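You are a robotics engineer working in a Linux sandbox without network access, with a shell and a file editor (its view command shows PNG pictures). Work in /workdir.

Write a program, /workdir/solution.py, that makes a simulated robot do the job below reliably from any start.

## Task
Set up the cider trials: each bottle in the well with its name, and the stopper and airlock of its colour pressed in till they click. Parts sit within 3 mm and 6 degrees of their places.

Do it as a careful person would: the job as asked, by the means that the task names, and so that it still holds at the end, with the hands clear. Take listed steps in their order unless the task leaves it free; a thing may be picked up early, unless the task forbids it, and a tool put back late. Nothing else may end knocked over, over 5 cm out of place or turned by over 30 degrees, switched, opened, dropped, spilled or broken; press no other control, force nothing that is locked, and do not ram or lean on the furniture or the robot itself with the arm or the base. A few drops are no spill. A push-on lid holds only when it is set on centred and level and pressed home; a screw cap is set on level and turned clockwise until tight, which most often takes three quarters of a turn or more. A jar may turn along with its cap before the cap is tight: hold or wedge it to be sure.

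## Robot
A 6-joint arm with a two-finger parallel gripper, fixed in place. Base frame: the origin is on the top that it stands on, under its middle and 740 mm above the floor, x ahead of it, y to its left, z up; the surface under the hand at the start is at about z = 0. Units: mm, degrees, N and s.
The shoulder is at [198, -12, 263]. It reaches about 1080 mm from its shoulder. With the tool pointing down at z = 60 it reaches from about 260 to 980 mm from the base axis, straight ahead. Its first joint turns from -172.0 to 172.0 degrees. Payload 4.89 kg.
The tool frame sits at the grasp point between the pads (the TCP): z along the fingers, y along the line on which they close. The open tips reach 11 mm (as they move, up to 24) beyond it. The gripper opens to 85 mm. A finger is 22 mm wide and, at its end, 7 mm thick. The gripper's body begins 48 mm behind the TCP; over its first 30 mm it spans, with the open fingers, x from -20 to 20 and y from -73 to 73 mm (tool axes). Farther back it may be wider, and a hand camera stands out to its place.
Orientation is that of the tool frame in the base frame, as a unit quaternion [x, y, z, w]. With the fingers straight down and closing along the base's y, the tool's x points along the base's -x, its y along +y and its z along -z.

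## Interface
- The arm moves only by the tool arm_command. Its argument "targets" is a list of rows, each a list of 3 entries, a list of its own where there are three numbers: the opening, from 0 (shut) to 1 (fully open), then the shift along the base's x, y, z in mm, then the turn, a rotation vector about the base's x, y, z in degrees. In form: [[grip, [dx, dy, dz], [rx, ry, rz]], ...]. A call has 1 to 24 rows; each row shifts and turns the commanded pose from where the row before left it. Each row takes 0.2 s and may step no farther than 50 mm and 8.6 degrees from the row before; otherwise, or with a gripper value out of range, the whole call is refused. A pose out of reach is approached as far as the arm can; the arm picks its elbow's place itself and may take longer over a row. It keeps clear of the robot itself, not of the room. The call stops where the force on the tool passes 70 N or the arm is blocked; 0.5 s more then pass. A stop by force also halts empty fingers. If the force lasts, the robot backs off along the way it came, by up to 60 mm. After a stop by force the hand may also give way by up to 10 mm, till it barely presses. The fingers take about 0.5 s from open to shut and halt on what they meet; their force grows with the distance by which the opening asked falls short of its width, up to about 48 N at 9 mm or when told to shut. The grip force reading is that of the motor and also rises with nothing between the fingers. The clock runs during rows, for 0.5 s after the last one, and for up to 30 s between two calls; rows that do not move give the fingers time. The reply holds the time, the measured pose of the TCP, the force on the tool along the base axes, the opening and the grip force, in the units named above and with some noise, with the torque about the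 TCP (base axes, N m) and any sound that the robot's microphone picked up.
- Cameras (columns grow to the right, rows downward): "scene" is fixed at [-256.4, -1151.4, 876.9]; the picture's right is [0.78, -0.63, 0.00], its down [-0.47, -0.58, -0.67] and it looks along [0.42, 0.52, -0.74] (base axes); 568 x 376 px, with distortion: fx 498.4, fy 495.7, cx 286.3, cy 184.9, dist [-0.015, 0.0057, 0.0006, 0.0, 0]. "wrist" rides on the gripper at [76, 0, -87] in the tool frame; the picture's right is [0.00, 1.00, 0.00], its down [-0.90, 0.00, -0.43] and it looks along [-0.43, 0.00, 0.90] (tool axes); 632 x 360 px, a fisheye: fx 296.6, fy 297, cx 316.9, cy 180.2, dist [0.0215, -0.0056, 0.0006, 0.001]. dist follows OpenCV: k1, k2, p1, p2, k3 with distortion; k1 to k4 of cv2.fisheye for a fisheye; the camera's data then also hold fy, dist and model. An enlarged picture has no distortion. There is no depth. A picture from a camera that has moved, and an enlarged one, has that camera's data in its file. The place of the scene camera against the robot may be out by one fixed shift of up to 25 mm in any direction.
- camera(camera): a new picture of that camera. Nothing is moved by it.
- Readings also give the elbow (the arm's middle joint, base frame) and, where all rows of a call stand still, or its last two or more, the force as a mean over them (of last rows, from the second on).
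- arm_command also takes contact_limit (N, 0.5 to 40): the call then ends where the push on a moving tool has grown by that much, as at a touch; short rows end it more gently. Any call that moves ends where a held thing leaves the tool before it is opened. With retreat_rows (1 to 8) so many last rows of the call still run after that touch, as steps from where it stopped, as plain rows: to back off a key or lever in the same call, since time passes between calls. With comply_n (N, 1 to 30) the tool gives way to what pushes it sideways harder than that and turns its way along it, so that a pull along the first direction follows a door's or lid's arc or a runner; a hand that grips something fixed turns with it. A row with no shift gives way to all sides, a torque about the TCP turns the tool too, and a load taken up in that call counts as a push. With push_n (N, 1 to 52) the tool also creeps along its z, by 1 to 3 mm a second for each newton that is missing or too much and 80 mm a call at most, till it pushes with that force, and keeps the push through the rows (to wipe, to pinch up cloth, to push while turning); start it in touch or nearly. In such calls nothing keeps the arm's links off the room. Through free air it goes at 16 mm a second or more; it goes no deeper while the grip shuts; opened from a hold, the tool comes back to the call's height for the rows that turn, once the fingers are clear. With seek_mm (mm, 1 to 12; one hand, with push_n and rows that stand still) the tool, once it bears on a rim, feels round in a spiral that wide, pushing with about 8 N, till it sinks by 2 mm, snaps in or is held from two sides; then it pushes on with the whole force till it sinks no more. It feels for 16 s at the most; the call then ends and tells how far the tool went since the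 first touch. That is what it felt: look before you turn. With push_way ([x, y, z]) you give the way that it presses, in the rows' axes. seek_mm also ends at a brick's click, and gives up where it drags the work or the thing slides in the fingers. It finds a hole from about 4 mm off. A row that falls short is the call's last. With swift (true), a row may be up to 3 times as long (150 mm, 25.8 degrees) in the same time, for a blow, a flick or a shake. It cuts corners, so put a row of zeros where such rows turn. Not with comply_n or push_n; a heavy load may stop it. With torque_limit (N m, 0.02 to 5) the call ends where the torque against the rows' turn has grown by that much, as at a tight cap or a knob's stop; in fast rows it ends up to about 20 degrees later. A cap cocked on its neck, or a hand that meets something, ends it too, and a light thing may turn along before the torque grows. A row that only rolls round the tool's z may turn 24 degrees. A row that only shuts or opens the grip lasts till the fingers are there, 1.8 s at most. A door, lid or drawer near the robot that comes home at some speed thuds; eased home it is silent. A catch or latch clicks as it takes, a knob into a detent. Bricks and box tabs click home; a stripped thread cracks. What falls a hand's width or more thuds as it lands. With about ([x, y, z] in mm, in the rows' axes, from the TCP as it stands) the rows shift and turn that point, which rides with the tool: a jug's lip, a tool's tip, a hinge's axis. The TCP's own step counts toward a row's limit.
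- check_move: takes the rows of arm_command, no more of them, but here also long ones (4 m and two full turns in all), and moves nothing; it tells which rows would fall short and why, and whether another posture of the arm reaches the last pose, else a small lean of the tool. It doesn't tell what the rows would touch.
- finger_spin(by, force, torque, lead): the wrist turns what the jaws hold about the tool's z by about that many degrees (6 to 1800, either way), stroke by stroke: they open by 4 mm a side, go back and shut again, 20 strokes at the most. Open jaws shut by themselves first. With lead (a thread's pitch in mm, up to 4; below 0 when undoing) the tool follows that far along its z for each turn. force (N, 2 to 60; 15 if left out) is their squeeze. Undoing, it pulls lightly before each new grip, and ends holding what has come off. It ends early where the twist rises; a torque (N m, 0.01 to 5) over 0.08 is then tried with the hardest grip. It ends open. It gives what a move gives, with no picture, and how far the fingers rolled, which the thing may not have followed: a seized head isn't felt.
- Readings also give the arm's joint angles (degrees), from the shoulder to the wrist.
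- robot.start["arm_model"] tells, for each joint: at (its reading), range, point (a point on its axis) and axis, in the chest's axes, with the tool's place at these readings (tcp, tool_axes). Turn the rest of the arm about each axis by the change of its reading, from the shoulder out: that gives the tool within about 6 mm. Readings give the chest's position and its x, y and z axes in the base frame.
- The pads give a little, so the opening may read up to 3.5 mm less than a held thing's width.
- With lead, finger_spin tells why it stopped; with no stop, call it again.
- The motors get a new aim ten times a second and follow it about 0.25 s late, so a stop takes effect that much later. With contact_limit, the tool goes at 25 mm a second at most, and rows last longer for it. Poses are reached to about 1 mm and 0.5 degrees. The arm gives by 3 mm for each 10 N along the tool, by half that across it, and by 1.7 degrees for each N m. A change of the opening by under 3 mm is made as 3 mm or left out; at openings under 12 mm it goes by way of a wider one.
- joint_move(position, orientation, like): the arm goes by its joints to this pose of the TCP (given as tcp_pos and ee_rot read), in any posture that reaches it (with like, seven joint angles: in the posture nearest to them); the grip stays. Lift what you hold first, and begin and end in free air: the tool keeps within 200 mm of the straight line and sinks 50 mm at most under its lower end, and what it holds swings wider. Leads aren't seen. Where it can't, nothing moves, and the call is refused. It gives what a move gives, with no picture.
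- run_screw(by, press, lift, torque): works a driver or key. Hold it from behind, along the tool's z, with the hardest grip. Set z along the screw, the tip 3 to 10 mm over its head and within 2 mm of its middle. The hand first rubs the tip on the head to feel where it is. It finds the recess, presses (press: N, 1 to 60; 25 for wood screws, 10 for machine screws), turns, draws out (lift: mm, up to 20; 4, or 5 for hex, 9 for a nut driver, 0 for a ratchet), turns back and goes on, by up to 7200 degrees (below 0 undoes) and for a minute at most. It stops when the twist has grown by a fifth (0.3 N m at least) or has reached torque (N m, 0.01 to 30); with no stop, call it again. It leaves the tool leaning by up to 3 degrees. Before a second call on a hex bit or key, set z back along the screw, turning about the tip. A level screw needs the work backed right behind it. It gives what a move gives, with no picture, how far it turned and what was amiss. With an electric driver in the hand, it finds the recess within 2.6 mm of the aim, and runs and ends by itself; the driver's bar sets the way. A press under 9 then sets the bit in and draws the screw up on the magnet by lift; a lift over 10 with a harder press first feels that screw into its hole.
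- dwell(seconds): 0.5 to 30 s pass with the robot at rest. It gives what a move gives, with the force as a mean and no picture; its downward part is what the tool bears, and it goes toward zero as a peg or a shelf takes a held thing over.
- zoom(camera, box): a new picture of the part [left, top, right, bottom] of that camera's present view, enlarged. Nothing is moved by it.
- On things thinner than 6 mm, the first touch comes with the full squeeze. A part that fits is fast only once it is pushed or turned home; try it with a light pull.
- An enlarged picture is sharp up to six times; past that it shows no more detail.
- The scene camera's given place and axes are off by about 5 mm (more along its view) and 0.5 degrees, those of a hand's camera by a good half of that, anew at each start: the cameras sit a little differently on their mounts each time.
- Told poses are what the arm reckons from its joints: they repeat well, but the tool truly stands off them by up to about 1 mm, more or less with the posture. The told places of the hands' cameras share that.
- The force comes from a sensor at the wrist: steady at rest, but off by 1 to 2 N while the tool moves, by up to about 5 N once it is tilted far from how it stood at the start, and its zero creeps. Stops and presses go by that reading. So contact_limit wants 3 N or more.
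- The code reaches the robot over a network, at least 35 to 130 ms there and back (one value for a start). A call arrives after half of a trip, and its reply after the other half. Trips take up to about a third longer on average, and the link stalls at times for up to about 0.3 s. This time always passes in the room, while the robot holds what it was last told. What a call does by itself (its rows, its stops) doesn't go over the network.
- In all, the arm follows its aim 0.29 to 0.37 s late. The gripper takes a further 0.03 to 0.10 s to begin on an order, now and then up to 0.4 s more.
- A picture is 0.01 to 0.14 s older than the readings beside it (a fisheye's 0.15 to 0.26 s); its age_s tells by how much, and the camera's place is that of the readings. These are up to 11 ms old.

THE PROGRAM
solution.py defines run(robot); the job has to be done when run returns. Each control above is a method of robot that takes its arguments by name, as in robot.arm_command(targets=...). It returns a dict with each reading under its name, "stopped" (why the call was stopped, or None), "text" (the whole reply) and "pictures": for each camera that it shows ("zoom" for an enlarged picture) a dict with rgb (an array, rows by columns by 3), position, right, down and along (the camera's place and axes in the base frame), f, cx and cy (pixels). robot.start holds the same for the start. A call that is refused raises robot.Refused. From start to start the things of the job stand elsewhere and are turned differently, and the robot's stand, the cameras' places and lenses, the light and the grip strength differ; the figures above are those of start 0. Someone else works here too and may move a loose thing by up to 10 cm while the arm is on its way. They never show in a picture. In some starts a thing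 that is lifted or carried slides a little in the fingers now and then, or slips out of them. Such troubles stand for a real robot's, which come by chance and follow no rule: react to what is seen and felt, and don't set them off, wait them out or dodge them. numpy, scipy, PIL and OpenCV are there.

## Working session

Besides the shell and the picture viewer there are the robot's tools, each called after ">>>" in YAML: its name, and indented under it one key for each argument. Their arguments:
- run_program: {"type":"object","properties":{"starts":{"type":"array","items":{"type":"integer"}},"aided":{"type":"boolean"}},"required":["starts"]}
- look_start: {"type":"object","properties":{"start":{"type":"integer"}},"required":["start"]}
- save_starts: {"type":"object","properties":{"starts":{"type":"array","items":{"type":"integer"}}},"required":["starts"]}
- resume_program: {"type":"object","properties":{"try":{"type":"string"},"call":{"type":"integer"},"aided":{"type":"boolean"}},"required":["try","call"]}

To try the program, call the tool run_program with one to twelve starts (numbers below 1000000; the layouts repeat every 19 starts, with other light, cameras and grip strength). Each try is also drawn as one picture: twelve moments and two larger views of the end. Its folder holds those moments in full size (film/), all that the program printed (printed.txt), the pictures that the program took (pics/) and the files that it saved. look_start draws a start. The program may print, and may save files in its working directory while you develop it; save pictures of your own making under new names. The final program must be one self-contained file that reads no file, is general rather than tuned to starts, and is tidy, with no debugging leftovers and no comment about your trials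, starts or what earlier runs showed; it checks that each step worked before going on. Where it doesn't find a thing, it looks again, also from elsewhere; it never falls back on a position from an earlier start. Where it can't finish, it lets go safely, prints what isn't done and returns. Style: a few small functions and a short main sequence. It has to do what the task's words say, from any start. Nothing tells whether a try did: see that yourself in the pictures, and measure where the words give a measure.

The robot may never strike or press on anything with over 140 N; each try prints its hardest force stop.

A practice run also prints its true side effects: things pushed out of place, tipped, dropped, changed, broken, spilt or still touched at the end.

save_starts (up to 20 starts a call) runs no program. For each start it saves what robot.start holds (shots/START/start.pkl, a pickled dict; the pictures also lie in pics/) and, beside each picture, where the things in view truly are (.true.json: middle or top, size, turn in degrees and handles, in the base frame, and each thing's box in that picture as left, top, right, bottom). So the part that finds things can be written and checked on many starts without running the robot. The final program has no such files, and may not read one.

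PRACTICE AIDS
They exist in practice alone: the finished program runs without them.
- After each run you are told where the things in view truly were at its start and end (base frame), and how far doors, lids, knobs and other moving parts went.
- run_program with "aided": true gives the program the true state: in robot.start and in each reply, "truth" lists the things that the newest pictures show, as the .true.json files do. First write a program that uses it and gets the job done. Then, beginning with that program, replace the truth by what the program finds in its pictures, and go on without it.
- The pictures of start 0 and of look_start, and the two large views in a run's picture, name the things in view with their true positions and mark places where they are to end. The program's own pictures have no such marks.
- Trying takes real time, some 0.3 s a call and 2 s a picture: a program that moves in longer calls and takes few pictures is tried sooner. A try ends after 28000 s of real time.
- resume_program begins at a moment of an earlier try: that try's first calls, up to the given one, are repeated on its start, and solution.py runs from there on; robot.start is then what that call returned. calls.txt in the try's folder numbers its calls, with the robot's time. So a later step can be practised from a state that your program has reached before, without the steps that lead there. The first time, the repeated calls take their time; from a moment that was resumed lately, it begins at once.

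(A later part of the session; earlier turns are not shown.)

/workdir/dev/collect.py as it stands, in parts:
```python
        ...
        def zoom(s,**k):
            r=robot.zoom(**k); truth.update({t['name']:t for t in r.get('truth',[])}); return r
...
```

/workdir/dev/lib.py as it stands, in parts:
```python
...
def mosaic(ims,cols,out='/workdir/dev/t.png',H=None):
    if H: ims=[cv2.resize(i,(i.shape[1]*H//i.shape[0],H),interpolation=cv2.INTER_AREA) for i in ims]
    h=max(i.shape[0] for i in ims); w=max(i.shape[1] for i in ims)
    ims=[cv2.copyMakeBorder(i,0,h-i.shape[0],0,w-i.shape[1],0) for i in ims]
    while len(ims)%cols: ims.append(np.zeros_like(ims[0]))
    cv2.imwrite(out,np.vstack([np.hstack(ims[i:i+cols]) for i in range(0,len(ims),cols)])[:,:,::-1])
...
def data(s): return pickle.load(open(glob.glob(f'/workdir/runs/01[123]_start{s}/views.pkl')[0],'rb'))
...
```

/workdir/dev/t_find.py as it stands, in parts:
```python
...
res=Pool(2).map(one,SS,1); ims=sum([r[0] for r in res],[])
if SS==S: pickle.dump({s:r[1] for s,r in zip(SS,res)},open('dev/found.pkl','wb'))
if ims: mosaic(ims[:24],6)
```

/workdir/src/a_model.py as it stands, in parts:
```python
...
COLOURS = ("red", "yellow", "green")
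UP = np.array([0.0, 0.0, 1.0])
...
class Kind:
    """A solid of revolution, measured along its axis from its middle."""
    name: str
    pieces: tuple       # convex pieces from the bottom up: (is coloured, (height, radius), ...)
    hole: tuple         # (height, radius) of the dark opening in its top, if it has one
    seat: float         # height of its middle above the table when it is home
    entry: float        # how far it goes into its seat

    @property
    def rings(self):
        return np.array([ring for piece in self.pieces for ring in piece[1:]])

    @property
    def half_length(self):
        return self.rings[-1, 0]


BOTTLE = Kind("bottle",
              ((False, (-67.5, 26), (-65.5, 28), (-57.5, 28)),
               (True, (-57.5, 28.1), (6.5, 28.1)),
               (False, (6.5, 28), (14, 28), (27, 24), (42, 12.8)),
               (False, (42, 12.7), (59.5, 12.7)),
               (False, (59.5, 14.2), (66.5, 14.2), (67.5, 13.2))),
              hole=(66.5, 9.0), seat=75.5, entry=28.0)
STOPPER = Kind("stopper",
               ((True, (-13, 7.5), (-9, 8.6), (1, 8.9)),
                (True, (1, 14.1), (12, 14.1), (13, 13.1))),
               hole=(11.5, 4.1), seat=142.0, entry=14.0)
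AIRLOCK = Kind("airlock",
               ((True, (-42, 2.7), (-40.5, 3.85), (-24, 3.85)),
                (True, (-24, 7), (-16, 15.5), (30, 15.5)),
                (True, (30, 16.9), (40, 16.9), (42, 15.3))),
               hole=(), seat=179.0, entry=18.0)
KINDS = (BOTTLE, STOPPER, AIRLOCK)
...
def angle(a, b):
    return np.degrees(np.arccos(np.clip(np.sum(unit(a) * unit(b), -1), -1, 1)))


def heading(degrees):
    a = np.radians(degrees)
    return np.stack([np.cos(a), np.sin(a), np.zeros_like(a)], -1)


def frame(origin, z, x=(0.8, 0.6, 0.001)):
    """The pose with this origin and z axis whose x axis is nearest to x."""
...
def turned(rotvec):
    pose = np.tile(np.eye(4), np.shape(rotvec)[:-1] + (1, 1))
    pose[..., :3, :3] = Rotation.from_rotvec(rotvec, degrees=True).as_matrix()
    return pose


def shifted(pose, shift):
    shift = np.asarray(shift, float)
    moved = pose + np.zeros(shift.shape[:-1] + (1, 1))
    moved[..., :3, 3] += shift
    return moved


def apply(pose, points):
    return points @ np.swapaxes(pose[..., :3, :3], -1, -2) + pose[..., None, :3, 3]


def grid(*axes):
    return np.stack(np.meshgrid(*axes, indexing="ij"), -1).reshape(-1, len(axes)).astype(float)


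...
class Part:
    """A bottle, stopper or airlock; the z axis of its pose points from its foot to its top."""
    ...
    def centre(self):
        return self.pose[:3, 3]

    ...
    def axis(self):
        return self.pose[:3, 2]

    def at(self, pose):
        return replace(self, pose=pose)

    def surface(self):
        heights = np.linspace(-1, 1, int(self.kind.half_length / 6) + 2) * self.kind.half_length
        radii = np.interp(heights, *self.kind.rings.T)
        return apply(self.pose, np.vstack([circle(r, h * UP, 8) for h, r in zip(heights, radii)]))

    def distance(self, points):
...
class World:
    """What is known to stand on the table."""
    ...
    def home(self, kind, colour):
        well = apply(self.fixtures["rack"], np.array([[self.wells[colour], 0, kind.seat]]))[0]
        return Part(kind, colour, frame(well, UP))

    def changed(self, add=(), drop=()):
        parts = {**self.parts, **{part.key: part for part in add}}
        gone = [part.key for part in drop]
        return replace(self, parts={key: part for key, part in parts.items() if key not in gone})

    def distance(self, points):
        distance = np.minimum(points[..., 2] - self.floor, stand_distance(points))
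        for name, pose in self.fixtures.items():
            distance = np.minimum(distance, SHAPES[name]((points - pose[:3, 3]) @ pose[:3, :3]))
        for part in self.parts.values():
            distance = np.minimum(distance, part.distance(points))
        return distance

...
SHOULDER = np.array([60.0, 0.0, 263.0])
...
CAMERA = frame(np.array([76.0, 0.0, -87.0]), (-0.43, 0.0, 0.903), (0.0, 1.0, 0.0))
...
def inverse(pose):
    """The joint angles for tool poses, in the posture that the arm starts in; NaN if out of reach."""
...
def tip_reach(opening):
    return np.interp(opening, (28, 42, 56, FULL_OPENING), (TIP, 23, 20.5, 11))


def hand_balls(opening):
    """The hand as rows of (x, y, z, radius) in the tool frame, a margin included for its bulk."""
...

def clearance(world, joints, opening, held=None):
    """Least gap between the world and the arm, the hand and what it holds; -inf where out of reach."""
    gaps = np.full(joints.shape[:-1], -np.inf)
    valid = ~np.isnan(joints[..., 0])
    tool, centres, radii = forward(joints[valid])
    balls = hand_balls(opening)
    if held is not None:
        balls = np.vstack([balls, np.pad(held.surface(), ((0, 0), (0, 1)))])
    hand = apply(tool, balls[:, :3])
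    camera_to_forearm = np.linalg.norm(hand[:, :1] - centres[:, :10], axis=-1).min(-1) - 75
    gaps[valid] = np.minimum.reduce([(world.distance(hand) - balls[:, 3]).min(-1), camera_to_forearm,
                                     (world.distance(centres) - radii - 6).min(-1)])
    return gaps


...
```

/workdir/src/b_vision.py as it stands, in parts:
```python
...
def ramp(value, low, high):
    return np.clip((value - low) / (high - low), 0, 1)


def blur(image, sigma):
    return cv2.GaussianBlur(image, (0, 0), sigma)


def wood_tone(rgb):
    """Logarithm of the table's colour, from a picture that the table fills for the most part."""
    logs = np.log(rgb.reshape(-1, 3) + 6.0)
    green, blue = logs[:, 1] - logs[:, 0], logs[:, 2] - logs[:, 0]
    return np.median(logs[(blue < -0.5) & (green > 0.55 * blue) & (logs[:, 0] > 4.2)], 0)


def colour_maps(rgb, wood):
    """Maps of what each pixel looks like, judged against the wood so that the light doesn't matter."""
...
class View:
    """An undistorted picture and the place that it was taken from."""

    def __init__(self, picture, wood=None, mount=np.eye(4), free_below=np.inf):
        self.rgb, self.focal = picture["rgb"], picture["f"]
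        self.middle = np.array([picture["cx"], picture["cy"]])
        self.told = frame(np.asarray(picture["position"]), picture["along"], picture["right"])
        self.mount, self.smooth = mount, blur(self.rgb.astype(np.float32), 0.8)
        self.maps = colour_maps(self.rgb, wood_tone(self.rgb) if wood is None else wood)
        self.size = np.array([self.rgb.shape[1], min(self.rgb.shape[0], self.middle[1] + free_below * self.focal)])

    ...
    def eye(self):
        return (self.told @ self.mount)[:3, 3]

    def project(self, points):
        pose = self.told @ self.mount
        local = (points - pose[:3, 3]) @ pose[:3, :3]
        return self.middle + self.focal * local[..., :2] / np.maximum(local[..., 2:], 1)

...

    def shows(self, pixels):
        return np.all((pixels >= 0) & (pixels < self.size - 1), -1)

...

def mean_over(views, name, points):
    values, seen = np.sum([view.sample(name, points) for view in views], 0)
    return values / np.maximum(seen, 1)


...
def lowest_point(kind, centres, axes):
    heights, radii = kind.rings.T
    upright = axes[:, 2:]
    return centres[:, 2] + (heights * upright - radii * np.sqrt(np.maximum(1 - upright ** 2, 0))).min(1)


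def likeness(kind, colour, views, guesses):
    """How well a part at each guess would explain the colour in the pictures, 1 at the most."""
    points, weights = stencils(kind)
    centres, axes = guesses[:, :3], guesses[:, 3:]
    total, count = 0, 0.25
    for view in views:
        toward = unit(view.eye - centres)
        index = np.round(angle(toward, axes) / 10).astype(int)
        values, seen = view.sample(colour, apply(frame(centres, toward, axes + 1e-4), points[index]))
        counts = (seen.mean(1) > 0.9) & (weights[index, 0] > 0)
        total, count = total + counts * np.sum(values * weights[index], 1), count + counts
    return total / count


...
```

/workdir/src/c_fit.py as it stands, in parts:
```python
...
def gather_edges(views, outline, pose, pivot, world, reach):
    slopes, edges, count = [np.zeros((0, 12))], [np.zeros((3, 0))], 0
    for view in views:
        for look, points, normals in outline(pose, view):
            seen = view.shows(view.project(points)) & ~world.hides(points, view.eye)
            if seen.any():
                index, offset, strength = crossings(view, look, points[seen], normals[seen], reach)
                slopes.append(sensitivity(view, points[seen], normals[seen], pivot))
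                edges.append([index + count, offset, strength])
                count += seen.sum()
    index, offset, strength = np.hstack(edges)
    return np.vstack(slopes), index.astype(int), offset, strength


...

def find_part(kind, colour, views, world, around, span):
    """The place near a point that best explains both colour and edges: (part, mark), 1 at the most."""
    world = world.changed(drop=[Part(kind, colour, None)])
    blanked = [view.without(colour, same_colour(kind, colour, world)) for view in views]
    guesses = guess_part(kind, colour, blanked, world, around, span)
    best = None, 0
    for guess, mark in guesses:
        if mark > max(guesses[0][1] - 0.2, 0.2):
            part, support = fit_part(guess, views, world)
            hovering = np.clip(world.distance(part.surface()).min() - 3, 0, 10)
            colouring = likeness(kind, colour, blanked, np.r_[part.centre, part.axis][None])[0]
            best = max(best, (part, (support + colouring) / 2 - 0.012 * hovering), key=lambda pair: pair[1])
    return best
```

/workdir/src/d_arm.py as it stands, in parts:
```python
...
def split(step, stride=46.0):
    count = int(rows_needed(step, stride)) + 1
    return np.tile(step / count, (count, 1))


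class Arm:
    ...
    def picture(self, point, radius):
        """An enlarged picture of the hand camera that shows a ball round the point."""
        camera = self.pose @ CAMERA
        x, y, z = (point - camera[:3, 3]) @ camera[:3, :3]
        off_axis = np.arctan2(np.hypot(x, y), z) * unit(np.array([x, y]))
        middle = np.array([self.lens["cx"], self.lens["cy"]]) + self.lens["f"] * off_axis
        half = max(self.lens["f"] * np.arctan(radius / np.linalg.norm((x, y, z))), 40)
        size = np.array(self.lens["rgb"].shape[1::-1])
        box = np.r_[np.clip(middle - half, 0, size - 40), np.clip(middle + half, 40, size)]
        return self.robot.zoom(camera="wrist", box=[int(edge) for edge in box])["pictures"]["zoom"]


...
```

View /workdir/dev/t.png

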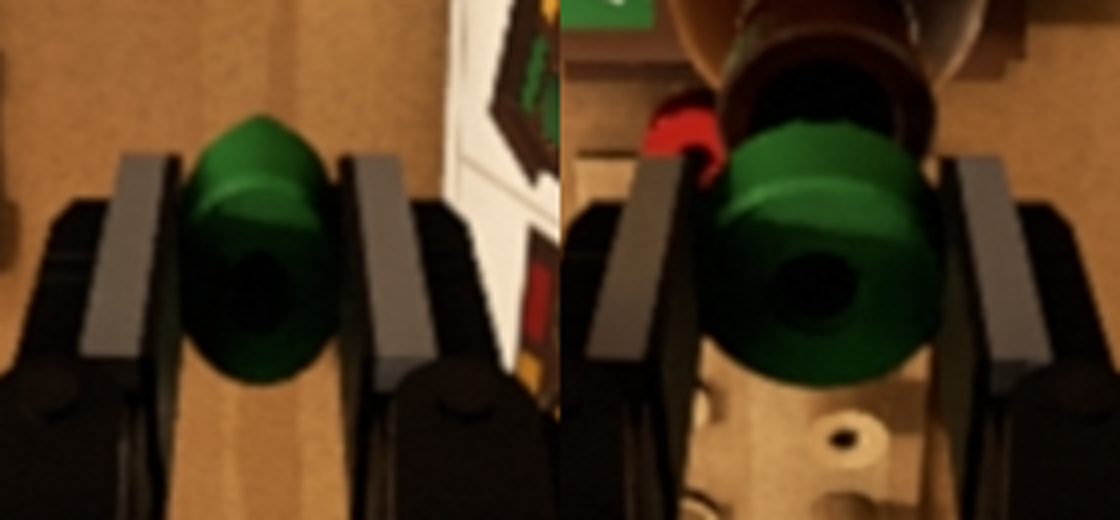

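```bash
cd /workdir && python3 - <<'EOF'
import re
s=open('src/a_model.py').read()
s=s.replace('''    hole: tuple         # (height, radius) of the dark opening in its top, if it has one
''','''    hole: tuple         # (height, radius) of the dark opening in its top, if it has one
    holds: tuple        # stretches by which it can be pinched: (radius, from height, to height)
    squeeze: float      # by how much the jaws close past its width to carry it
''')
s=s.replace("hole=(66.5, 9.0), seat=75.5, entry=28.0)","hole=(66.5, 9.0), holds=((14.2, 59.5, 66.5), (28.1, -40, 10)), squeeze=28.0, seat=75.5, entry=28.0)")
s=s.replace("hole=(11.5, 4.1), seat=142.0, entry=14.0)","hole=(11.5, 4.1), holds=((14.1, 1, 12),), squeeze=2.5, seat=142.0, entry=14.0)")
s=s.replace("hole=(), seat=179.0, entry=18.0)","hole=(), holds=((15.5, -16, 29), (16.9, 30, 40)), squeeze=8.0, seat=179.0, entry=18.0)")
open('src/a_model.py','w').write(s)
EOF
cat > src/e_plan.py <<'EOF'


# ---------------------------------------------------------------- choosing a grasp

ROLLS = turned(np.outer(np.arange(0, 360, 15), UP))
BACK_OFF, HOVER = 55.0, 30.0


@dataclass(frozen=True, eq=False)
class Grasp:
    """Where the hand is when it takes a part or lets go of it, and how wide it opens there."""
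    cost: float
    tool: np.ndarray
    width: float
    opening: float


@lru_cache
def grips(kind, hold):
    """Tool poses in the part's frame that pinch this stretch of it, and what speaks against each."""
    radius, low, high = hold
    tip = tip_reach(2 * radius)
    lean, height, depth = grid(np.arange(-180, 180, 10), np.linspace(low + 4, high + 2, 5), (4, 7, 11)).T
    along = heading(lean)[:, (1, 2, 0)] * (1, 1, -1)
    tools = frame(np.outer(height, UP) + (depth - tip)[:, None] * along, along, np.cross((0, 1, 0), along))
    x, _, z = np.moveaxis(apply(np.linalg.inv(tools), np.outer(np.arange(low, high), UP)), -1, 0)
    contact = ramp(np.minimum.reduce([11 - abs(x), tip - z, z - tip + 37]), 0, 7).sum(1)
    sweep = grid(np.arange(-13, 14, 2), [radius + 0.3], tip - np.arange(-2, 60, 2), [0])
    balls = np.vstack([sweep, hand_balls(2 * radius + 0.6)])
    gaps = Part(kind, "", np.eye(4)).distance(apply(tools, balls[:, :3])) - balls[:, 3]
    sight = angle((tools @ CAMERA)[:, :3, 3], UP)
    cost = 50 / np.clip(contact, 1, 15) + 8 * ramp(sight, 30, 12) + 6 * (lean < -10) + (kind is BOTTLE) * 0.3 * abs(lean)
    valid = (contact > 2.5) & (gaps.min(1) > 0)
    return tools[valid], cost[valid]


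def crowding(world, tools, shifts, opening):
    """A cost for each tool pose that grows as the gaps on its way shrink, infinite if one is too small."""
    gaps = np.array([clearance(world, inverse(shifted(tools, shift)), opening) for shift in shifts])
    return np.where(gaps.min(0) > 1.2, np.sum(16 / np.maximum(gaps, 1), 0), np.inf)


def access(world, part, in_part, width):
    """For each grip the best grasp round the part's axis, with room to open, to back off and to lift."""
    world = world.changed(drop=[part])
    tools = part.pose @ ROLLS @ in_part[:, None]
    joints = inverse(tools)
    cost = (0.08 * angle(tools[..., :3, 2], -UP) + 6 * ramp(joints[..., 2], 40, 8)
            + 6 * ramp(abs(joints[..., 4] - 90), 40, 70) + 3 * ramp(abs(joints[..., 5]), 140, 170))
    cost = np.where(np.isnan(cost), np.inf, cost)
    for lifts in ([0], [25, part.kind.entry + HOVER + 15]):
        live = np.isfinite(cost)
        cost[live] += crowding(world, tools[live], np.outer(lifts, UP), width)
    live = np.isfinite(cost) & (cost <= np.sort(cost)[:, 7:8])
    backs = np.multiply.outer((0, -20, -BACK_OFF), tools[live][:, :3, 2])
    plays, extra = np.array([16, 10, 6]), np.full((3, *cost.shape), np.inf)
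    extra[:, live] = [60 / play + crowding(world, tools[live], backs, width + play) for play in plays]
    cost += extra.min(0)
    return [Grasp(cost[best], tools[best], width, width + plays[extra.argmin(0)[best]])
            for best in enumerate(cost.argmin(1))]


def best_transfer(world, part, targets):
    """The best grasp for taking the part to one of the targets: (cost, grasp, target), or None."""
    options = []
    for hold in part.kind.holds:
        if abs(hold[1] * np.hypot(*part.axis[:2])) < 45:
            in_part, costs = grips(part.kind, hold)
            picks = access(world, part, in_part, 2 * hold[0])
            usable = [index for index, pick in enumerate(picks) if pick.cost < np.inf]
            for target in targets if usable else ():
                places = access(world, target, in_part[usable], 2 * hold[0])
                options += [(costs[i] + picks[i].cost + place.cost, picks[i], target) for i, place in zip(usable, places)]
    return min((option for option in options if option[0] < np.inf), key=lambda option: option[0], default=None)


def spare_places(world, part):
    """Ways to set the part down on the clearest patch of table in front of the rack."""
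    others = replace(world.changed(drop=[part]), floor=-np.inf)
    spots = apply(world.fixtures["rack"], grid(np.arange(-240, 241, 20), np.arange(-220, -119, 20), [20]))
    reach = np.linalg.norm((spots - SHOULDER)[:, :2], axis=1)
    spot = spots[np.argmax(np.minimum(others.distance(spots), 110) - 0.1 * abs(reach - 580))] * (1, 1, 0)
    upright = [frame(spot + part.kind.half_length * UP, UP)]
    lying = [frame(spot + part.kind.rings[:, 1].max() * UP, heading(yaw)) for yaw in np.arange(0.0, 360, 90)]
    return [part.at(pose) for pose in {BOTTLE: upright, STOPPER: upright + lying, AIRLOCK: lying}[part.kind]]
EOF
cat > dev/t_plan.py <<'EOF'
from lib import *
F=pickle.load(open('dev/found.pkl','rb')); KN={k.name:k for k in KINDS}
def load(s):
    fx,ps,wells,mt=F[s]
    return World(fx,{(KN[k],c):Part(KN[k],c,p) for (k,c),p in ps.items()},wells)
def desc(W,part,plan):
    if plan is None: return 'NONE!!!'
    c,g,t=plan; G=np.linalg.inv(part.pose)@g.tool
    pl=access(W,t,G[None],g.width)[0]
    phi=angle(G[:3,2],-UP)*np.sign(-G[2,0]+1e-9)
    return f'c{c:.0f} w{g.width:.0f}+{g.opening-g.width:.0f} phi{phi:.0f} tilt{angle(g.tool[:3,2],-UP):.0f} pick{g.cost:.0f} pl{pl.cost:.0f}+{pl.opening-pl.width:.0f}'
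def one(s):
    W=load(s); out=f'--- {s}\n'
    for k in KINDS:
        for c in sorted(COLOURS,key=lambda c:-np.linalg.norm(W.home(k,c).centre[:2])):
            p=W.parts[k,c]; t=time.time(); plan=best_transfer(W,p,[W.home(k,c)]); t=time.time()-t
            out+=f'{str(p):15s} t{angle(p.axis,UP):4.0f} z{p.centre[2]:3.0f} {desc(W,p,plan)} [{t:.1f}s]'
            if plan is None or plan[0]>70:
                t=time.time(); plan=best_transfer(W,p,spare_places(W,p)); out+=f'   ASIDE {desc(W,p,plan)} [{time.time()-t:.1f}s]'
                if plan: W=W.changed(add=[plan[2]]); out+=' THEN '+desc(W,plan[2],best_transfer(W,plan[2],[W.home(k,c)]))
            out+='\n'; W=W.changed(add=[W.home(k,c)])
    print(out,end='',flush=True)
if __name__=='__main__':
    from multiprocessing import Pool
    for k in KINDS: print([len(grips(k,h)[0]) for h in k.holds])
    Pool(2).map(one,[int(a) for a in sys.argv[1:]] or S,1)
EOF
OPENBLAS_NUM_THREADS=1 timeout 570 python3 dev/t_plan.py 0 1 2 13
```

```text
[321, 404]
[503]
[263, 451]
--- 0
green bottle    t   3 z 68 c24 w28+16 phi10 tilt13 pick8 pl6+16 [5.8s]
yellow bottle   t   0 z 67 c32 w56+16 phi30 tilt30 pick11 pl9+16 [4.6s]
red bottle      t   1 z 67 c22 w28+16 phi10 tilt9 pick6 pl6+16 [5.8s]
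green stopper   t   1 z 13 c31 w28+16 phi0 tilt1 pick7 pl13+16 [2.0s]
yellow stopper  t   5 z 12 c32 w28+16 phi0 tilt5 pick8 pl13+16 [1.9s]
red stopper     t  62 z 12 c51 w28+16 phi30 tilt32 pick15 pl17+16 [1.0s]
green airlock   t  89 z 17 c30 w31+16 phi70 tilt19 pick14 pl13+16 [3.0s]
yellow airlock  t  89 z 16 c42 w31+16 phi-100 tilt16 pick14 pl17+16 [0.6s]
red airlock     t  88 z 17 c32 w34+16 phi70 tilt18 pick14 pl11+16 [2.8s]
--- 1
green bottle    t   1 z 67 c21 w28+16 phi0 tilt1 pick6 pl5+16 [6.8s]
yellow bottle   t   0 z 67 c20 w28+16 phi0 tilt0 pick5 pl5+16 [6.0s]
red bottle      t   0 z 67 c19 w28+16 phi0 tilt0 pick5 pl5+16 [6.5s]
green stopper   t   1 z 13 c31 w28+16 phi0 tilt1 pick7 pl13+16 [2.1s]
yellow stopper  t   6 z 14 c33 w28+16 phi0 tilt6 pick10 pl13+16 [2.0s]
red stopper     t   4 z 14 c35 w28+16 phi0 tilt4 pick11 pl13+16 [2.2s]
green airlock   t  88 z 15 c29 w31+16 phi70 tilt18 pick11 pl13+16 [2.5s]
yellow airlock  t  88 z 17 c32 w31+16 phi70 tilt21 pick13 pl14+16 [3.4s]
red airlock     t  90 z 16 c29 w31+16 phi70 tilt20 pick11 pl12+16 [1.8s]
--- 2
green bottle    t   0 z 67 c23 w28+16 phi0 tilt0 pick8 pl6+16 [5.9s]
yellow bottle   t   0 z 67 c19 w28+16 phi0 tilt0 pick5 pl5+16 [5.8s]
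red bottle      t   0 z 67 c19 w28+16 phi0 tilt0 pick5 pl5+16 [5.5s]
green stopper   t   3 z 12 c31 w28+16 phi0 tilt3 pick8 pl13+16 [2.4s]
yellow stopper  t   6 z 13 c34 w28+16 phi0 tilt6 pick11 pl13+16 [1.6s]
red stopper     t   6 z 13 c32 w28+16 phi0 tilt6 pick8 pl13+16 [2.2s]
green airlock   t  88 z 15 c32 w31+16 phi60 tilt29 pick16 pl11+16 [2.1s]
yellow airlock  t   1 z 49 NONE!!! [1.4s]   ASIDE NONE!!! [1.5s]
red airlock     t  87 z 17 c34 w31+16 phi80 tilt8 pick12 pl20+16 [3.0s]
--- 13
green bottle    t   0 z 68 c20 w28+16 phi0 tilt0 pick5 pl5+16 [6.5s]
yellow bottle   t   0 z 68 c24 w28+16 phi10 tilt10 pick8 pl6+16 [5.1s]
red bottle      t   0 z 67 c19 w28+16 phi0 tilt0 pick5 pl5+16 [6.1s]
green stopper   t 158 z 18 NONE!!! [0.8s]   ASIDE c82 w28+6 phi-150 tilt8 pick36 pl31+16 [1.0s] THEN c56 w28+16 phi-90 tilt15 pick15 pl22+16
yellow stopper  t   7 z 13 c32 w28+16 phi0 tilt7 pick8 pl13+16 [2.5s]
red stopper     t   2 z 13 c31 w28+16 phi0 tilt2 pick7 pl13+16 [2.5s]
green airlock   t  89 z 16 c29 w31+16 phi60 tilt29 pick13 pl11+16 [3.1s]
yellow airlock  t  89 z 16 c32 w31+16 phi70 tilt19 pick13 pl14+16 [2.1s]
red airlock     t  89 z 16 c32 w31+16 phi70 tilt22 pick14 pl12+16 [0.9s]
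```

```bash
cd /workdir && python3 - <<'EOF'
s=open('src/e_plan.py').read()
old=s[s.index('def best_transfer'):s.index('def spare_places')]
new='''def best_transfer(world, part, targets):
    """The best grasp for taking the part to one of the targets: (cost, grasp, target)."""
    best = np.inf, None, None
    for hold in part.kind.holds:
        if best[0] > EASY and abs(hold[1] * np.hypot(*part.axis[:2])) < 45:
            in_part, costs = grips(part.kind, hold)
            picks = access(world, part, in_part, 2 * hold[0])
            usable = [index for index, pick in enumerate(picks) if pick.cost < np.inf]
            for target in targets if usable else ():
                for index, place in zip(usable, access(world, target, in_part[usable], 2 * hold[0])):
                    if costs[index] + picks[index].cost + place.cost < best[0]:
                        best = costs[index] + picks[index].cost + place.cost, picks[index], target
    return best


'''
s=s.replace(old,new).replace("BACK_OFF, HOVER = 55.0, 30.0","BACK_OFF, HOVER = 55.0, 30.0\nEASY = 45.0     # a transfer that costs no more than this is good enough")
open('src/e_plan.py','w').write(s)
s=open('src/c_fit.py').read()
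s=s.replace('''def find_part(kind, colour''','''def at_rest(part):
    """The part set exactly upright, and on the table, where it is so within what a fit can tell."""
    pose = frame(part.centre, UP, part.pose[:3, 0]) if angle(part.axis, UP) < 9 else part.pose
    floor = lowest_point(part.kind, pose[None, :3, 3], pose[None, :3, 2])[0]
    return part.at(shifted(pose, -floor * UP) if floor < 3 else pose)


def find_part(kind, colour''')
s=s.replace("best = max(best, (part, (support","best = max(best, (at_rest(part), (support")
open('src/c_fit.py','w').write(s)
s=open('dev/t_plan.py').read()
s=s.replace("Part(KN[k],c,p) for","at_rest(Part(KN[k],c,p)) for").replace("if plan is None: return","if plan[1] is None: return").replace("plan is None or plan[0]>70","plan[0]>60").replace("if plan: W","if plan[1]: W")
s=s.replace("""    for k in KINDS:
        for c in sorted""","""    for p in list(W.parts.values()):
        if min(W.home(BOTTLE,c).distance(p.surface()).min() for c in COLOURS)<3:
            plan=best_transfer(W,p,spare_places(W,p)); out+=f'CLEAR {p} {desc(W,p,plan)}\\n'
            if plan[1]: W=W.changed(add=[plan[2]])
    for k in KINDS:
        for c in sorted""")
s=s.replace("out+=f'{str(p):15s}","if plan[0]>(26 if k is BOTTLE else 38): out+=f'\\n{str(p):15s}").replace("out+='\\n'; W","W").replace("print(out,end='',","print(out,").replace("f'--- {s}\\n'","f'--- {s} '")
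open('dev/t_plan.py','w').write(s)
EOF
OPENBLAS_NUM_THREADS=1 timeout 570 python3 dev/t_plan.py
```

```text
[321, 404]
[503]
[263, 451]
--- 0 
yellow bottle   t   0 z 68 c38 w28+16 phi30 tilt30 pick14 pl8+16 [2.5s]
red stopper     t  62 z 13 c50 w28+16 phi30 tilt32 pick14 pl17+16 [1.0s]
yellow airlock  t  89 z 17 c41 w31+16 phi-100 tilt16 pick14 pl17+16 [0.3s]
--- 1 
--- 2 CLEAR yellow airlock c33 w31+16 phi60 tilt60 pick16 pl12+16

--- 3 
green stopper   t  61 z 13 c44 w28+16 phi20 tilt41 pick16 pl14+16 [1.9s]
--- 4 
yellow bottle   t   0 z 68 c27 w28+16 phi20 tilt20 pick7 pl7+16 [3.0s]
red stopper     t   0 z 13 c51 w28+16 phi10 tilt10 pick25 pl16+16 [1.1s]
--- 5 
--- 6 
yellow bottle   t   0 z 68 c31 w28+16 phi20 tilt20 pick11 pl7+16 [3.1s]
--- 7 
yellow bottle   t   0 z 68 c27 w28+16 phi10 tilt10 pick11 pl6+16 [3.6s]
red airlock     t  89 z 16 c40 w31+16 phi80 tilt14 pick12 pl23+16 [0.6s]
--- 8 
yellow stopper  t   0 z 13 c42 w28+16 phi20 tilt20 pick14 pl14+16 [0.8s]
green airlock   t  87 z 16 c42 w34+16 phi70 tilt24 pick22 pl11+16 [0.4s]
--- 9 
red stopper     t   0 z 13 c42 w28+16 phi20 tilt20 pick14 pl14+16 [1.6s]
--- 12 
yellow bottle   t   0 z 68 c34 w28+16 phi30 tilt30 pick10 pl8+16 [2.8s]
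red stopper     t   0 z 13 c38 w28+16 phi20 tilt20 pick10 pl14+16 [1.1s]
red airlock     t  89 z 16 c42 w31+16 phi-110 tilt22 pick13 pl18+16 [0.4s]
--- 10 
yellow bottle   t   0 z 68 c27 w28+16 phi20 tilt20 pick7 pl7+16 [3.0s]
green stopper   t   0 z 13 c39 w28+16 phi20 tilt20 pick10 pl14+16 [1.7s]
yellow stopper  t   0 z 13 c40 w28+16 phi20 tilt20 pick11 pl14+16 [1.7s]
yellow airlock  t  94 z 25 NONE!!! [1.4s]   ASIDE c47 w31+6 phi90 tilt48 pick28 pl12+16 [1.5s] THEN c28 w31+16 phi60 tilt30 pick12 pl11+16
red airlock     t  89 z 16 c50 w34+10 phi70 tilt25 pick25 pl17+16 [1.3s]
--- 13 
green stopper   t 158 z 17 NONE!!! [0.8s]   ASIDE NONE!!! [0.9s]
--- 14 
--- 15 
--- 16 
green stopper   t  64 z 12 c53 w28+16 phi30 tilt34 pick19 pl23+16 [0.8s]
yellow airlock  t  89 z 16 c59 w31+6 phi-100 tilt19 pick31 pl17+16 [0.7s]
red airlock     t  89 z 16 c40 w34+16 phi80 tilt16 pick14 pl17+16 [0.9s]
--- 17 
green stopper   t   0 z 13 c38 w28+16 phi20 tilt20 pick10 pl14+16 [1.1s]
red airlock     t  89 z 16 c43 w31+16 phi100 tilt20 pick18 pl20+16 [0.4s]
--- 18 CLEAR yellow airlock c26 w34+16 phi80 tilt27 pick11 pl10+16
```

```bash
cd /workdir && cat > dev/t_show.py <<'EOF'
from lib import *
ims=[]
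for a in sys.argv[1:]:
    s,n=a.split(':'); D=data(int(s))
    ims+=[p['rgb'] for p in D['close'][n.replace('_',' ')]]
mosaic(ims,4,H=330)
EOF
python3 dev/t_show.py 13:green_stopper 10:yellow_airlock 16:yellow_airlock 16:green_stopper 4:red_stopper 0:red_stopper
```

```text
(no output)
```

View /workdir/dev/t.png

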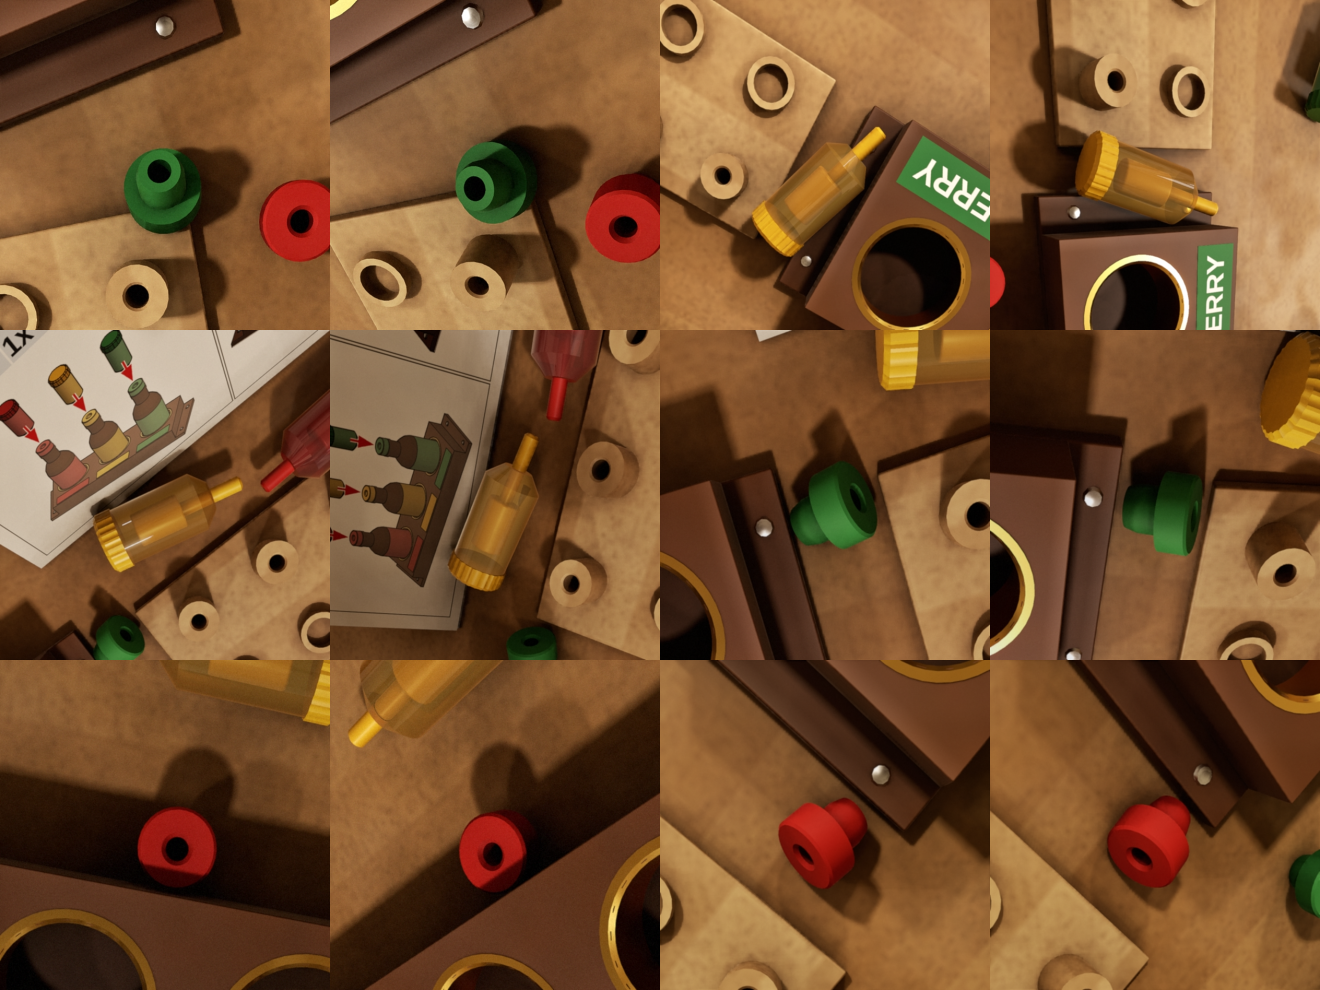

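```bash
cd /workdir && python3 - <<'EOF'
s=open('src/a_model.py').read()
s=s.replace("holds=((14.1, 1, 12),)","holds=((14.1, 1, 12), (8.9, -11, 1))")
s=s.replace('''def clearance(world''','''def finger_hulls(opening):
    """Corners of the convex bodies by which the fingers block the hand camera's view."""
    inner, tip = opening / 2, tip_reach(opening)
    pad = np.vstack([grid((-12, 12), (inner - 0.7, inner + 9), (tip + 1, tip - 40)),
                     grid((-9, 9), [inner + 16], (tip - 4, tip - 40))])
    links = np.vstack([grid((-21, 21), (inner - 2, inner + 30), [tip - 38]), grid((-21, 21), (4, inner / 2 + 55), [-55])])
    return [body * (1, side, 1) for body in (pad, links) for side in (-1, 1)]


def clearance(world''')
open('src/a_model.py','w').write(s)
s=open('src/b_vision.py').read()
old=s[s.index("    def __init__(self, picture"):s.index("    @property\n    def eye")]
new='''    def __init__(self, picture, wood=None, mount=np.eye(4)):
        self.rgb, self.focal = picture["rgb"], picture["f"]
        self.middle = np.array([picture["cx"], picture["cy"]])
        self.told = frame(np.asarray(picture["position"]), picture["along"], picture["right"])
        self.mount, self.smooth = mount, blur(self.rgb.astype(np.float32), 0.8)
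        self.maps = colour_maps(self.rgb, wood_tone(self.rgb) if wood is None else wood)
        self.clear = self.blanked(np.ones(self.rgb.shape[:2], np.uint8), picture.get("fingers", ()))
        self.clear[[0, -1]] = self.clear[:, [0, -1]] = 0

'''
s=s.replace(old,new)
old=s[s.index("    def shows(self"):s.index("def mean_over")]
new='''    def cells(self, points):
        column, row = np.moveaxis(self.project(points) + 0.5, -1, 0)
        return np.clip(row, 0, self.rgb.shape[0] - 1).astype(int), np.clip(column, 0, self.rgb.shape[1] - 1).astype(int)

    def shows(self, points):
        return self.clear[self.cells(points)] > 0

    def blanked(self, image, bodies):
        image = image.copy()
        for points in bodies:
            if np.all((points - self.eye) @ self.told[:3, 2] > 30):
                cv2.fillConvexPoly(image, cv2.convexHull(np.int32(self.project(points).round())), 0)
        return image

    def without(self, name, bodies):
        """The same view with these convex bodies blanked out in one map."""
        view = copy.copy(self)
        view.maps = {**self.maps, name: self.blanked(self.maps[name], bodies)}
        return view

    def sample(self, name, points):
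        """The map's values at these points, and whether the picture shows them."""
        cells = self.cells(points)
        return self.maps[name][cells] * self.clear[cells], self.clear[cells]


'''
s=s.replace(old,new)
s=s.replace("counts = (seen.mean(1) > 0.9) & (weights[index, 0] > 0)","counts = (seen.mean(1) > 0.85) & (weights[index, 0] > 0)")
open('src/b_vision.py','w').write(s)
s=open('src/c_fit.py').read()
s=s.replace("view.shows(view.project(points))","view.shows(points)")
open('src/c_fit.py','w').write(s)
s=open('src/d_arm.py').read()
s=s.replace('''        return self.robot.zoom(camera="wrist", box=[int(edge) for edge in box])["pictures"]["zoom"]
''','''        picture = self.robot.zoom(camera="wrist", box=[int(edge) for edge in box])["pictures"]["zoom"]
        return {**picture, "fingers": [apply(self.pose, hull) for hull in finger_hulls(self.width)]}
''')
open('src/d_arm.py','w').write(s)
EOF
cat > dev/t_mask.py <<'EOF'
from lib import *
ims=[]
for f,w in (('006_start1/st_overz',28.3),('008_start1/al_pre',48),('008_start1/al_overz',31.6)):
    p=pickle.load(open(f'runs/{f}.pkl','rb')); p['fingers']=[apply(p['T'],h) for h in finger_hulls(w)]; ims.append(p)
for s in (0,5):
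    p=data(s)['survey'][2]; p['fingers']=[apply(p['T'],h) for h in finger_hulls(85)]; ims.append(p)
out=[]
for p in ims:
    v=View(p); im=v.rgb.copy(); im[v.clear==0]=im[v.clear==0]*0.6+np.array([0,60,100]); out.append(im); print(im.shape,p['f'])
mosaic(out,3)
EOF
python3 dev/t_mask.py;  OPENBLAS_NUM_THREADS=1 python3 dev/t_plan.py 13 10
```

```text
(632, 632, 3) 1174.9
(632, 632, 3) 754.5
(632, 632, 3) 519.5
(632, 632, 3) 340.1
(632, 632, 3) 340.1
[321, 404]
[503, 3]
[263, 451]
--- 13 
green stopper   t 158 z 17 NONE!!! [0.8s]   ASIDE NONE!!! [1.0s]
--- 10 
yellow bottle   t   0 z 68 c27 w28+16 phi20 tilt20 pick7 pl7+16 [2.9s]
green stopper   t   0 z 13 c39 w28+16 phi20 tilt20 pick10 pl14+16 [1.6s]
yellow stopper  t   0 z 13 c40 w28+16 phi20 tilt20 pick11 pl14+16 [1.7s]
yellow airlock  t  94 z 25 NONE!!! [1.3s]   ASIDE c47 w31+6 phi90 tilt48 pick28 pl12+16 [1.4s] THEN c28 w31+16 phi60 tilt30 pick12 pl11+16
red airlock     t  89 z 16 c50 w34+10 phi70 tilt25 pick25 pl17+16 [1.2s]
```

View /workdir/dev/t.png

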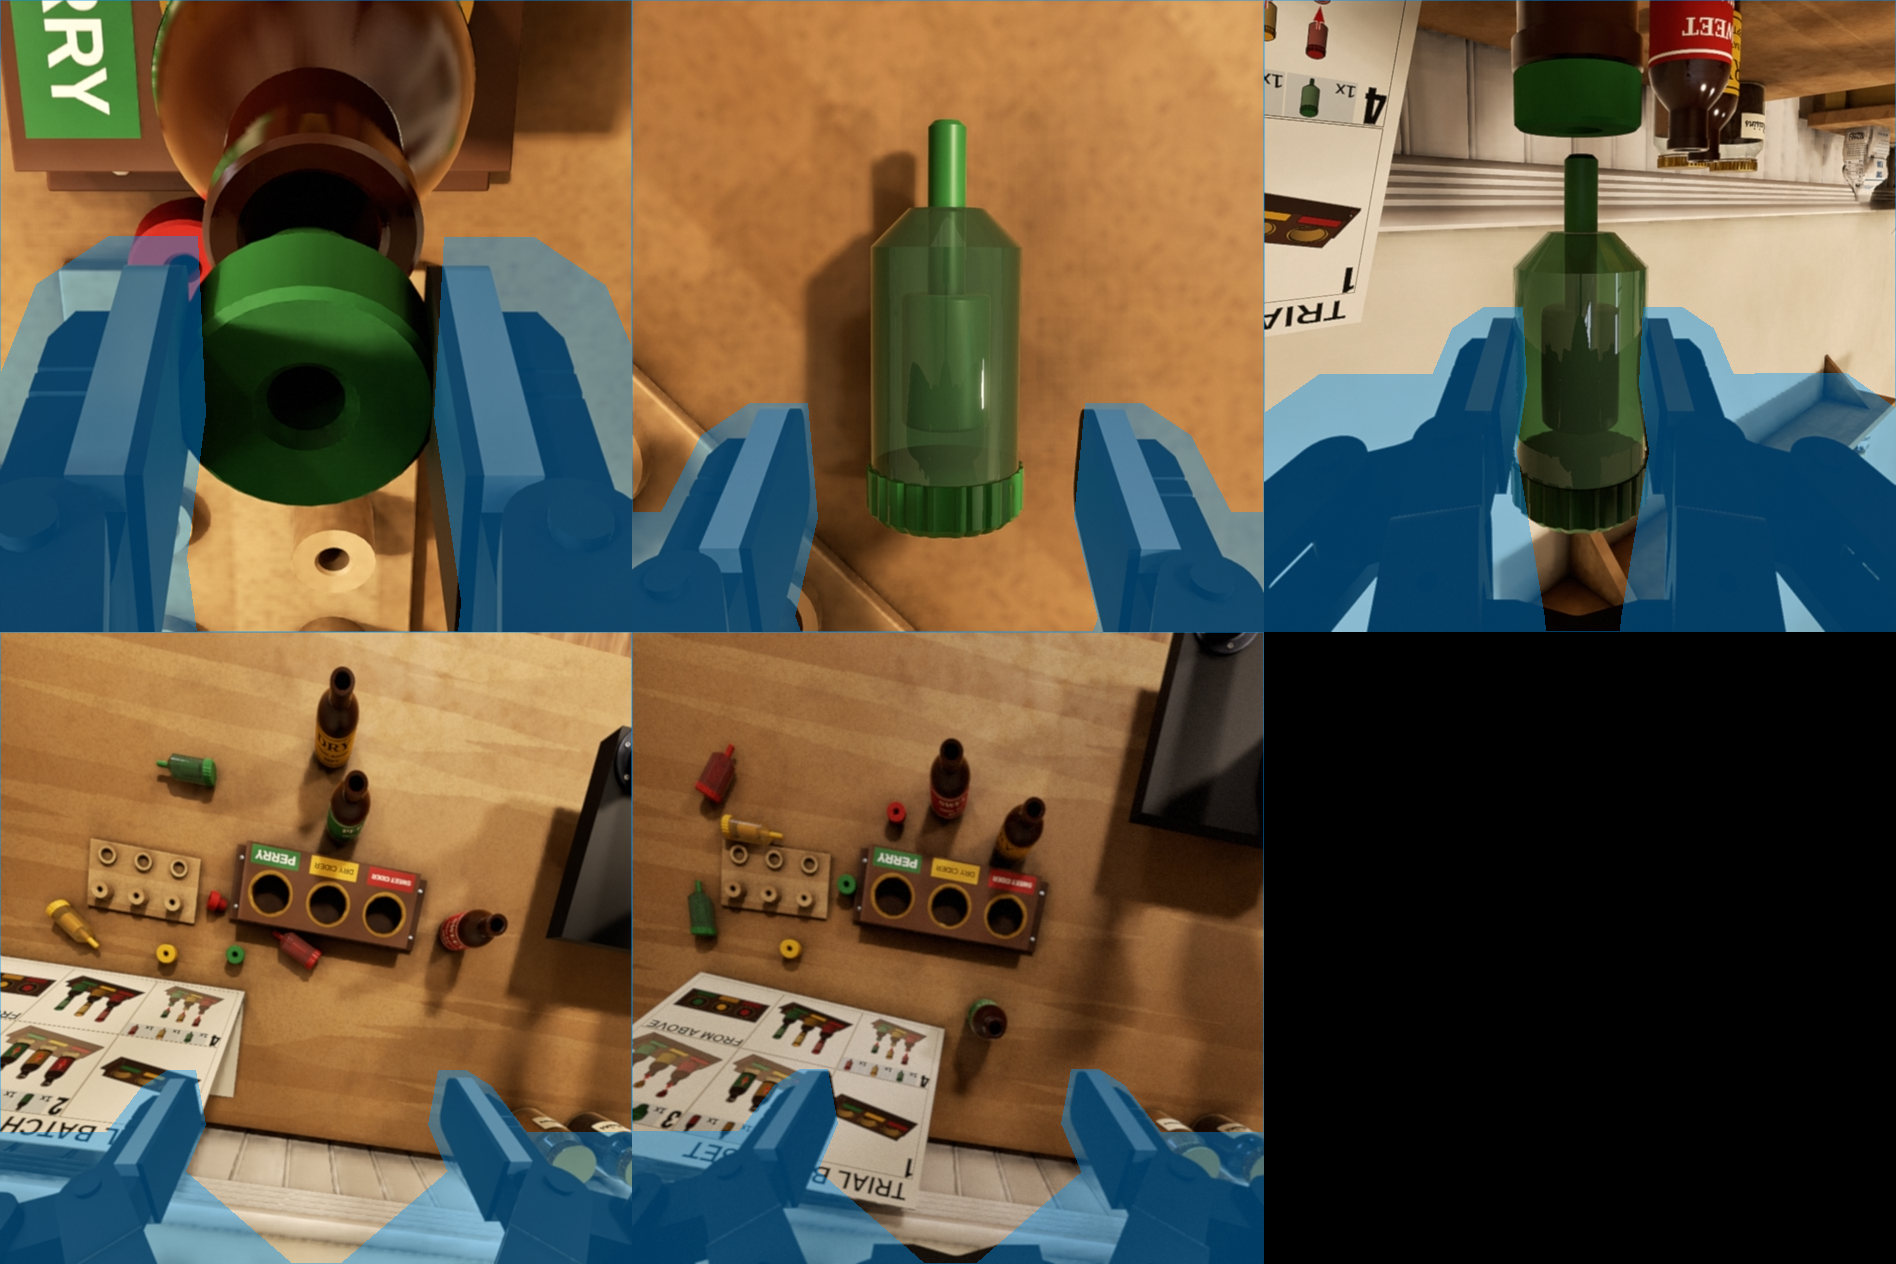

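```bash
cd /workdir && sed -i 's/np.linspace(low + 4, high + 2, 5)/np.linspace(low - 3, high + 3, 7)/' src/e_plan.py && sed -i 's/(8.9, -11, 1))/(8.9, -12, 1))/' src/a_model.py && OPENBLAS_NUM_THREADS=1 python3 dev/t_plan.py 13 16 0 4; python3 - <<'EOF'
import json,glob,collections
c=collections.Counter()
for f in glob.glob('/workdir/shots/*/pics/*.true.json'):
    for t in json.load(open(f))['things']: c[t['name']]+=1
print(c)
EOF
```

```text
[464, 549]
[682, 35]
[376, 631]
--- 16 
green stopper   t  64 z 12 c56 w28+16 phi-70 tilt7 pick15 pl23+16 [1.2s]
yellow airlock  t  89 z 16 c56 w31+10 phi-100 tilt19 pick23 pl22+16 [1.1s]
red airlock     t  89 z 16 c40 w31+10 phi80 tilt10 pick18 pl18+16 [0.4s]
--- 13 
green stopper   t 158 z 17 NONE!!! [1.4s]   ASIDE c41 w18+16 phi110 tilt50 pick15 pl16+16 [1.7s] THEN c54 w28+16 phi-100 tilt10 pick15 pl21+16
--- 0 
yellow bottle   t   0 z 68 c37 w28+16 phi30 tilt30 pick13 pl8+16 [3.6s]
red stopper     t  62 z 13 c50 w28+16 phi30 tilt32 pick14 pl18+16 [1.3s]
yellow airlock  t  89 z 17 c41 w31+16 phi-100 tilt16 pick13 pl17+16 [0.4s]
--- 4 
yellow bottle   t   0 z 68 c27 w28+16 phi20 tilt20 pick7 pl7+16 [4.4s]
red stopper     t   0 z 13 c52 w28+16 phi0 tilt0 pick28 pl12+16 [1.4s]
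Counter({'sweet cider bottle': 36, 'dry cider bottle': 36, 'perry bottle': 36, 'red stopper': 36, 'red airlock': 36, 'yellow stopper': 36, 'yellow airlock': 36, 'green stopper': 36, 'green airlock': 36, 'airlock board': 18, 'leaflet': 8, 'demerara jar': 6})
```

```bash
cd /workdir && cat > dev/t_sv.py <<'EOF'
from lib import *
mosaic([data(s)['survey'][4]['rgb'][150:] for s in S],6,H=230)
EOF
python3 dev/t_sv.py
```

```text
(no output)
```

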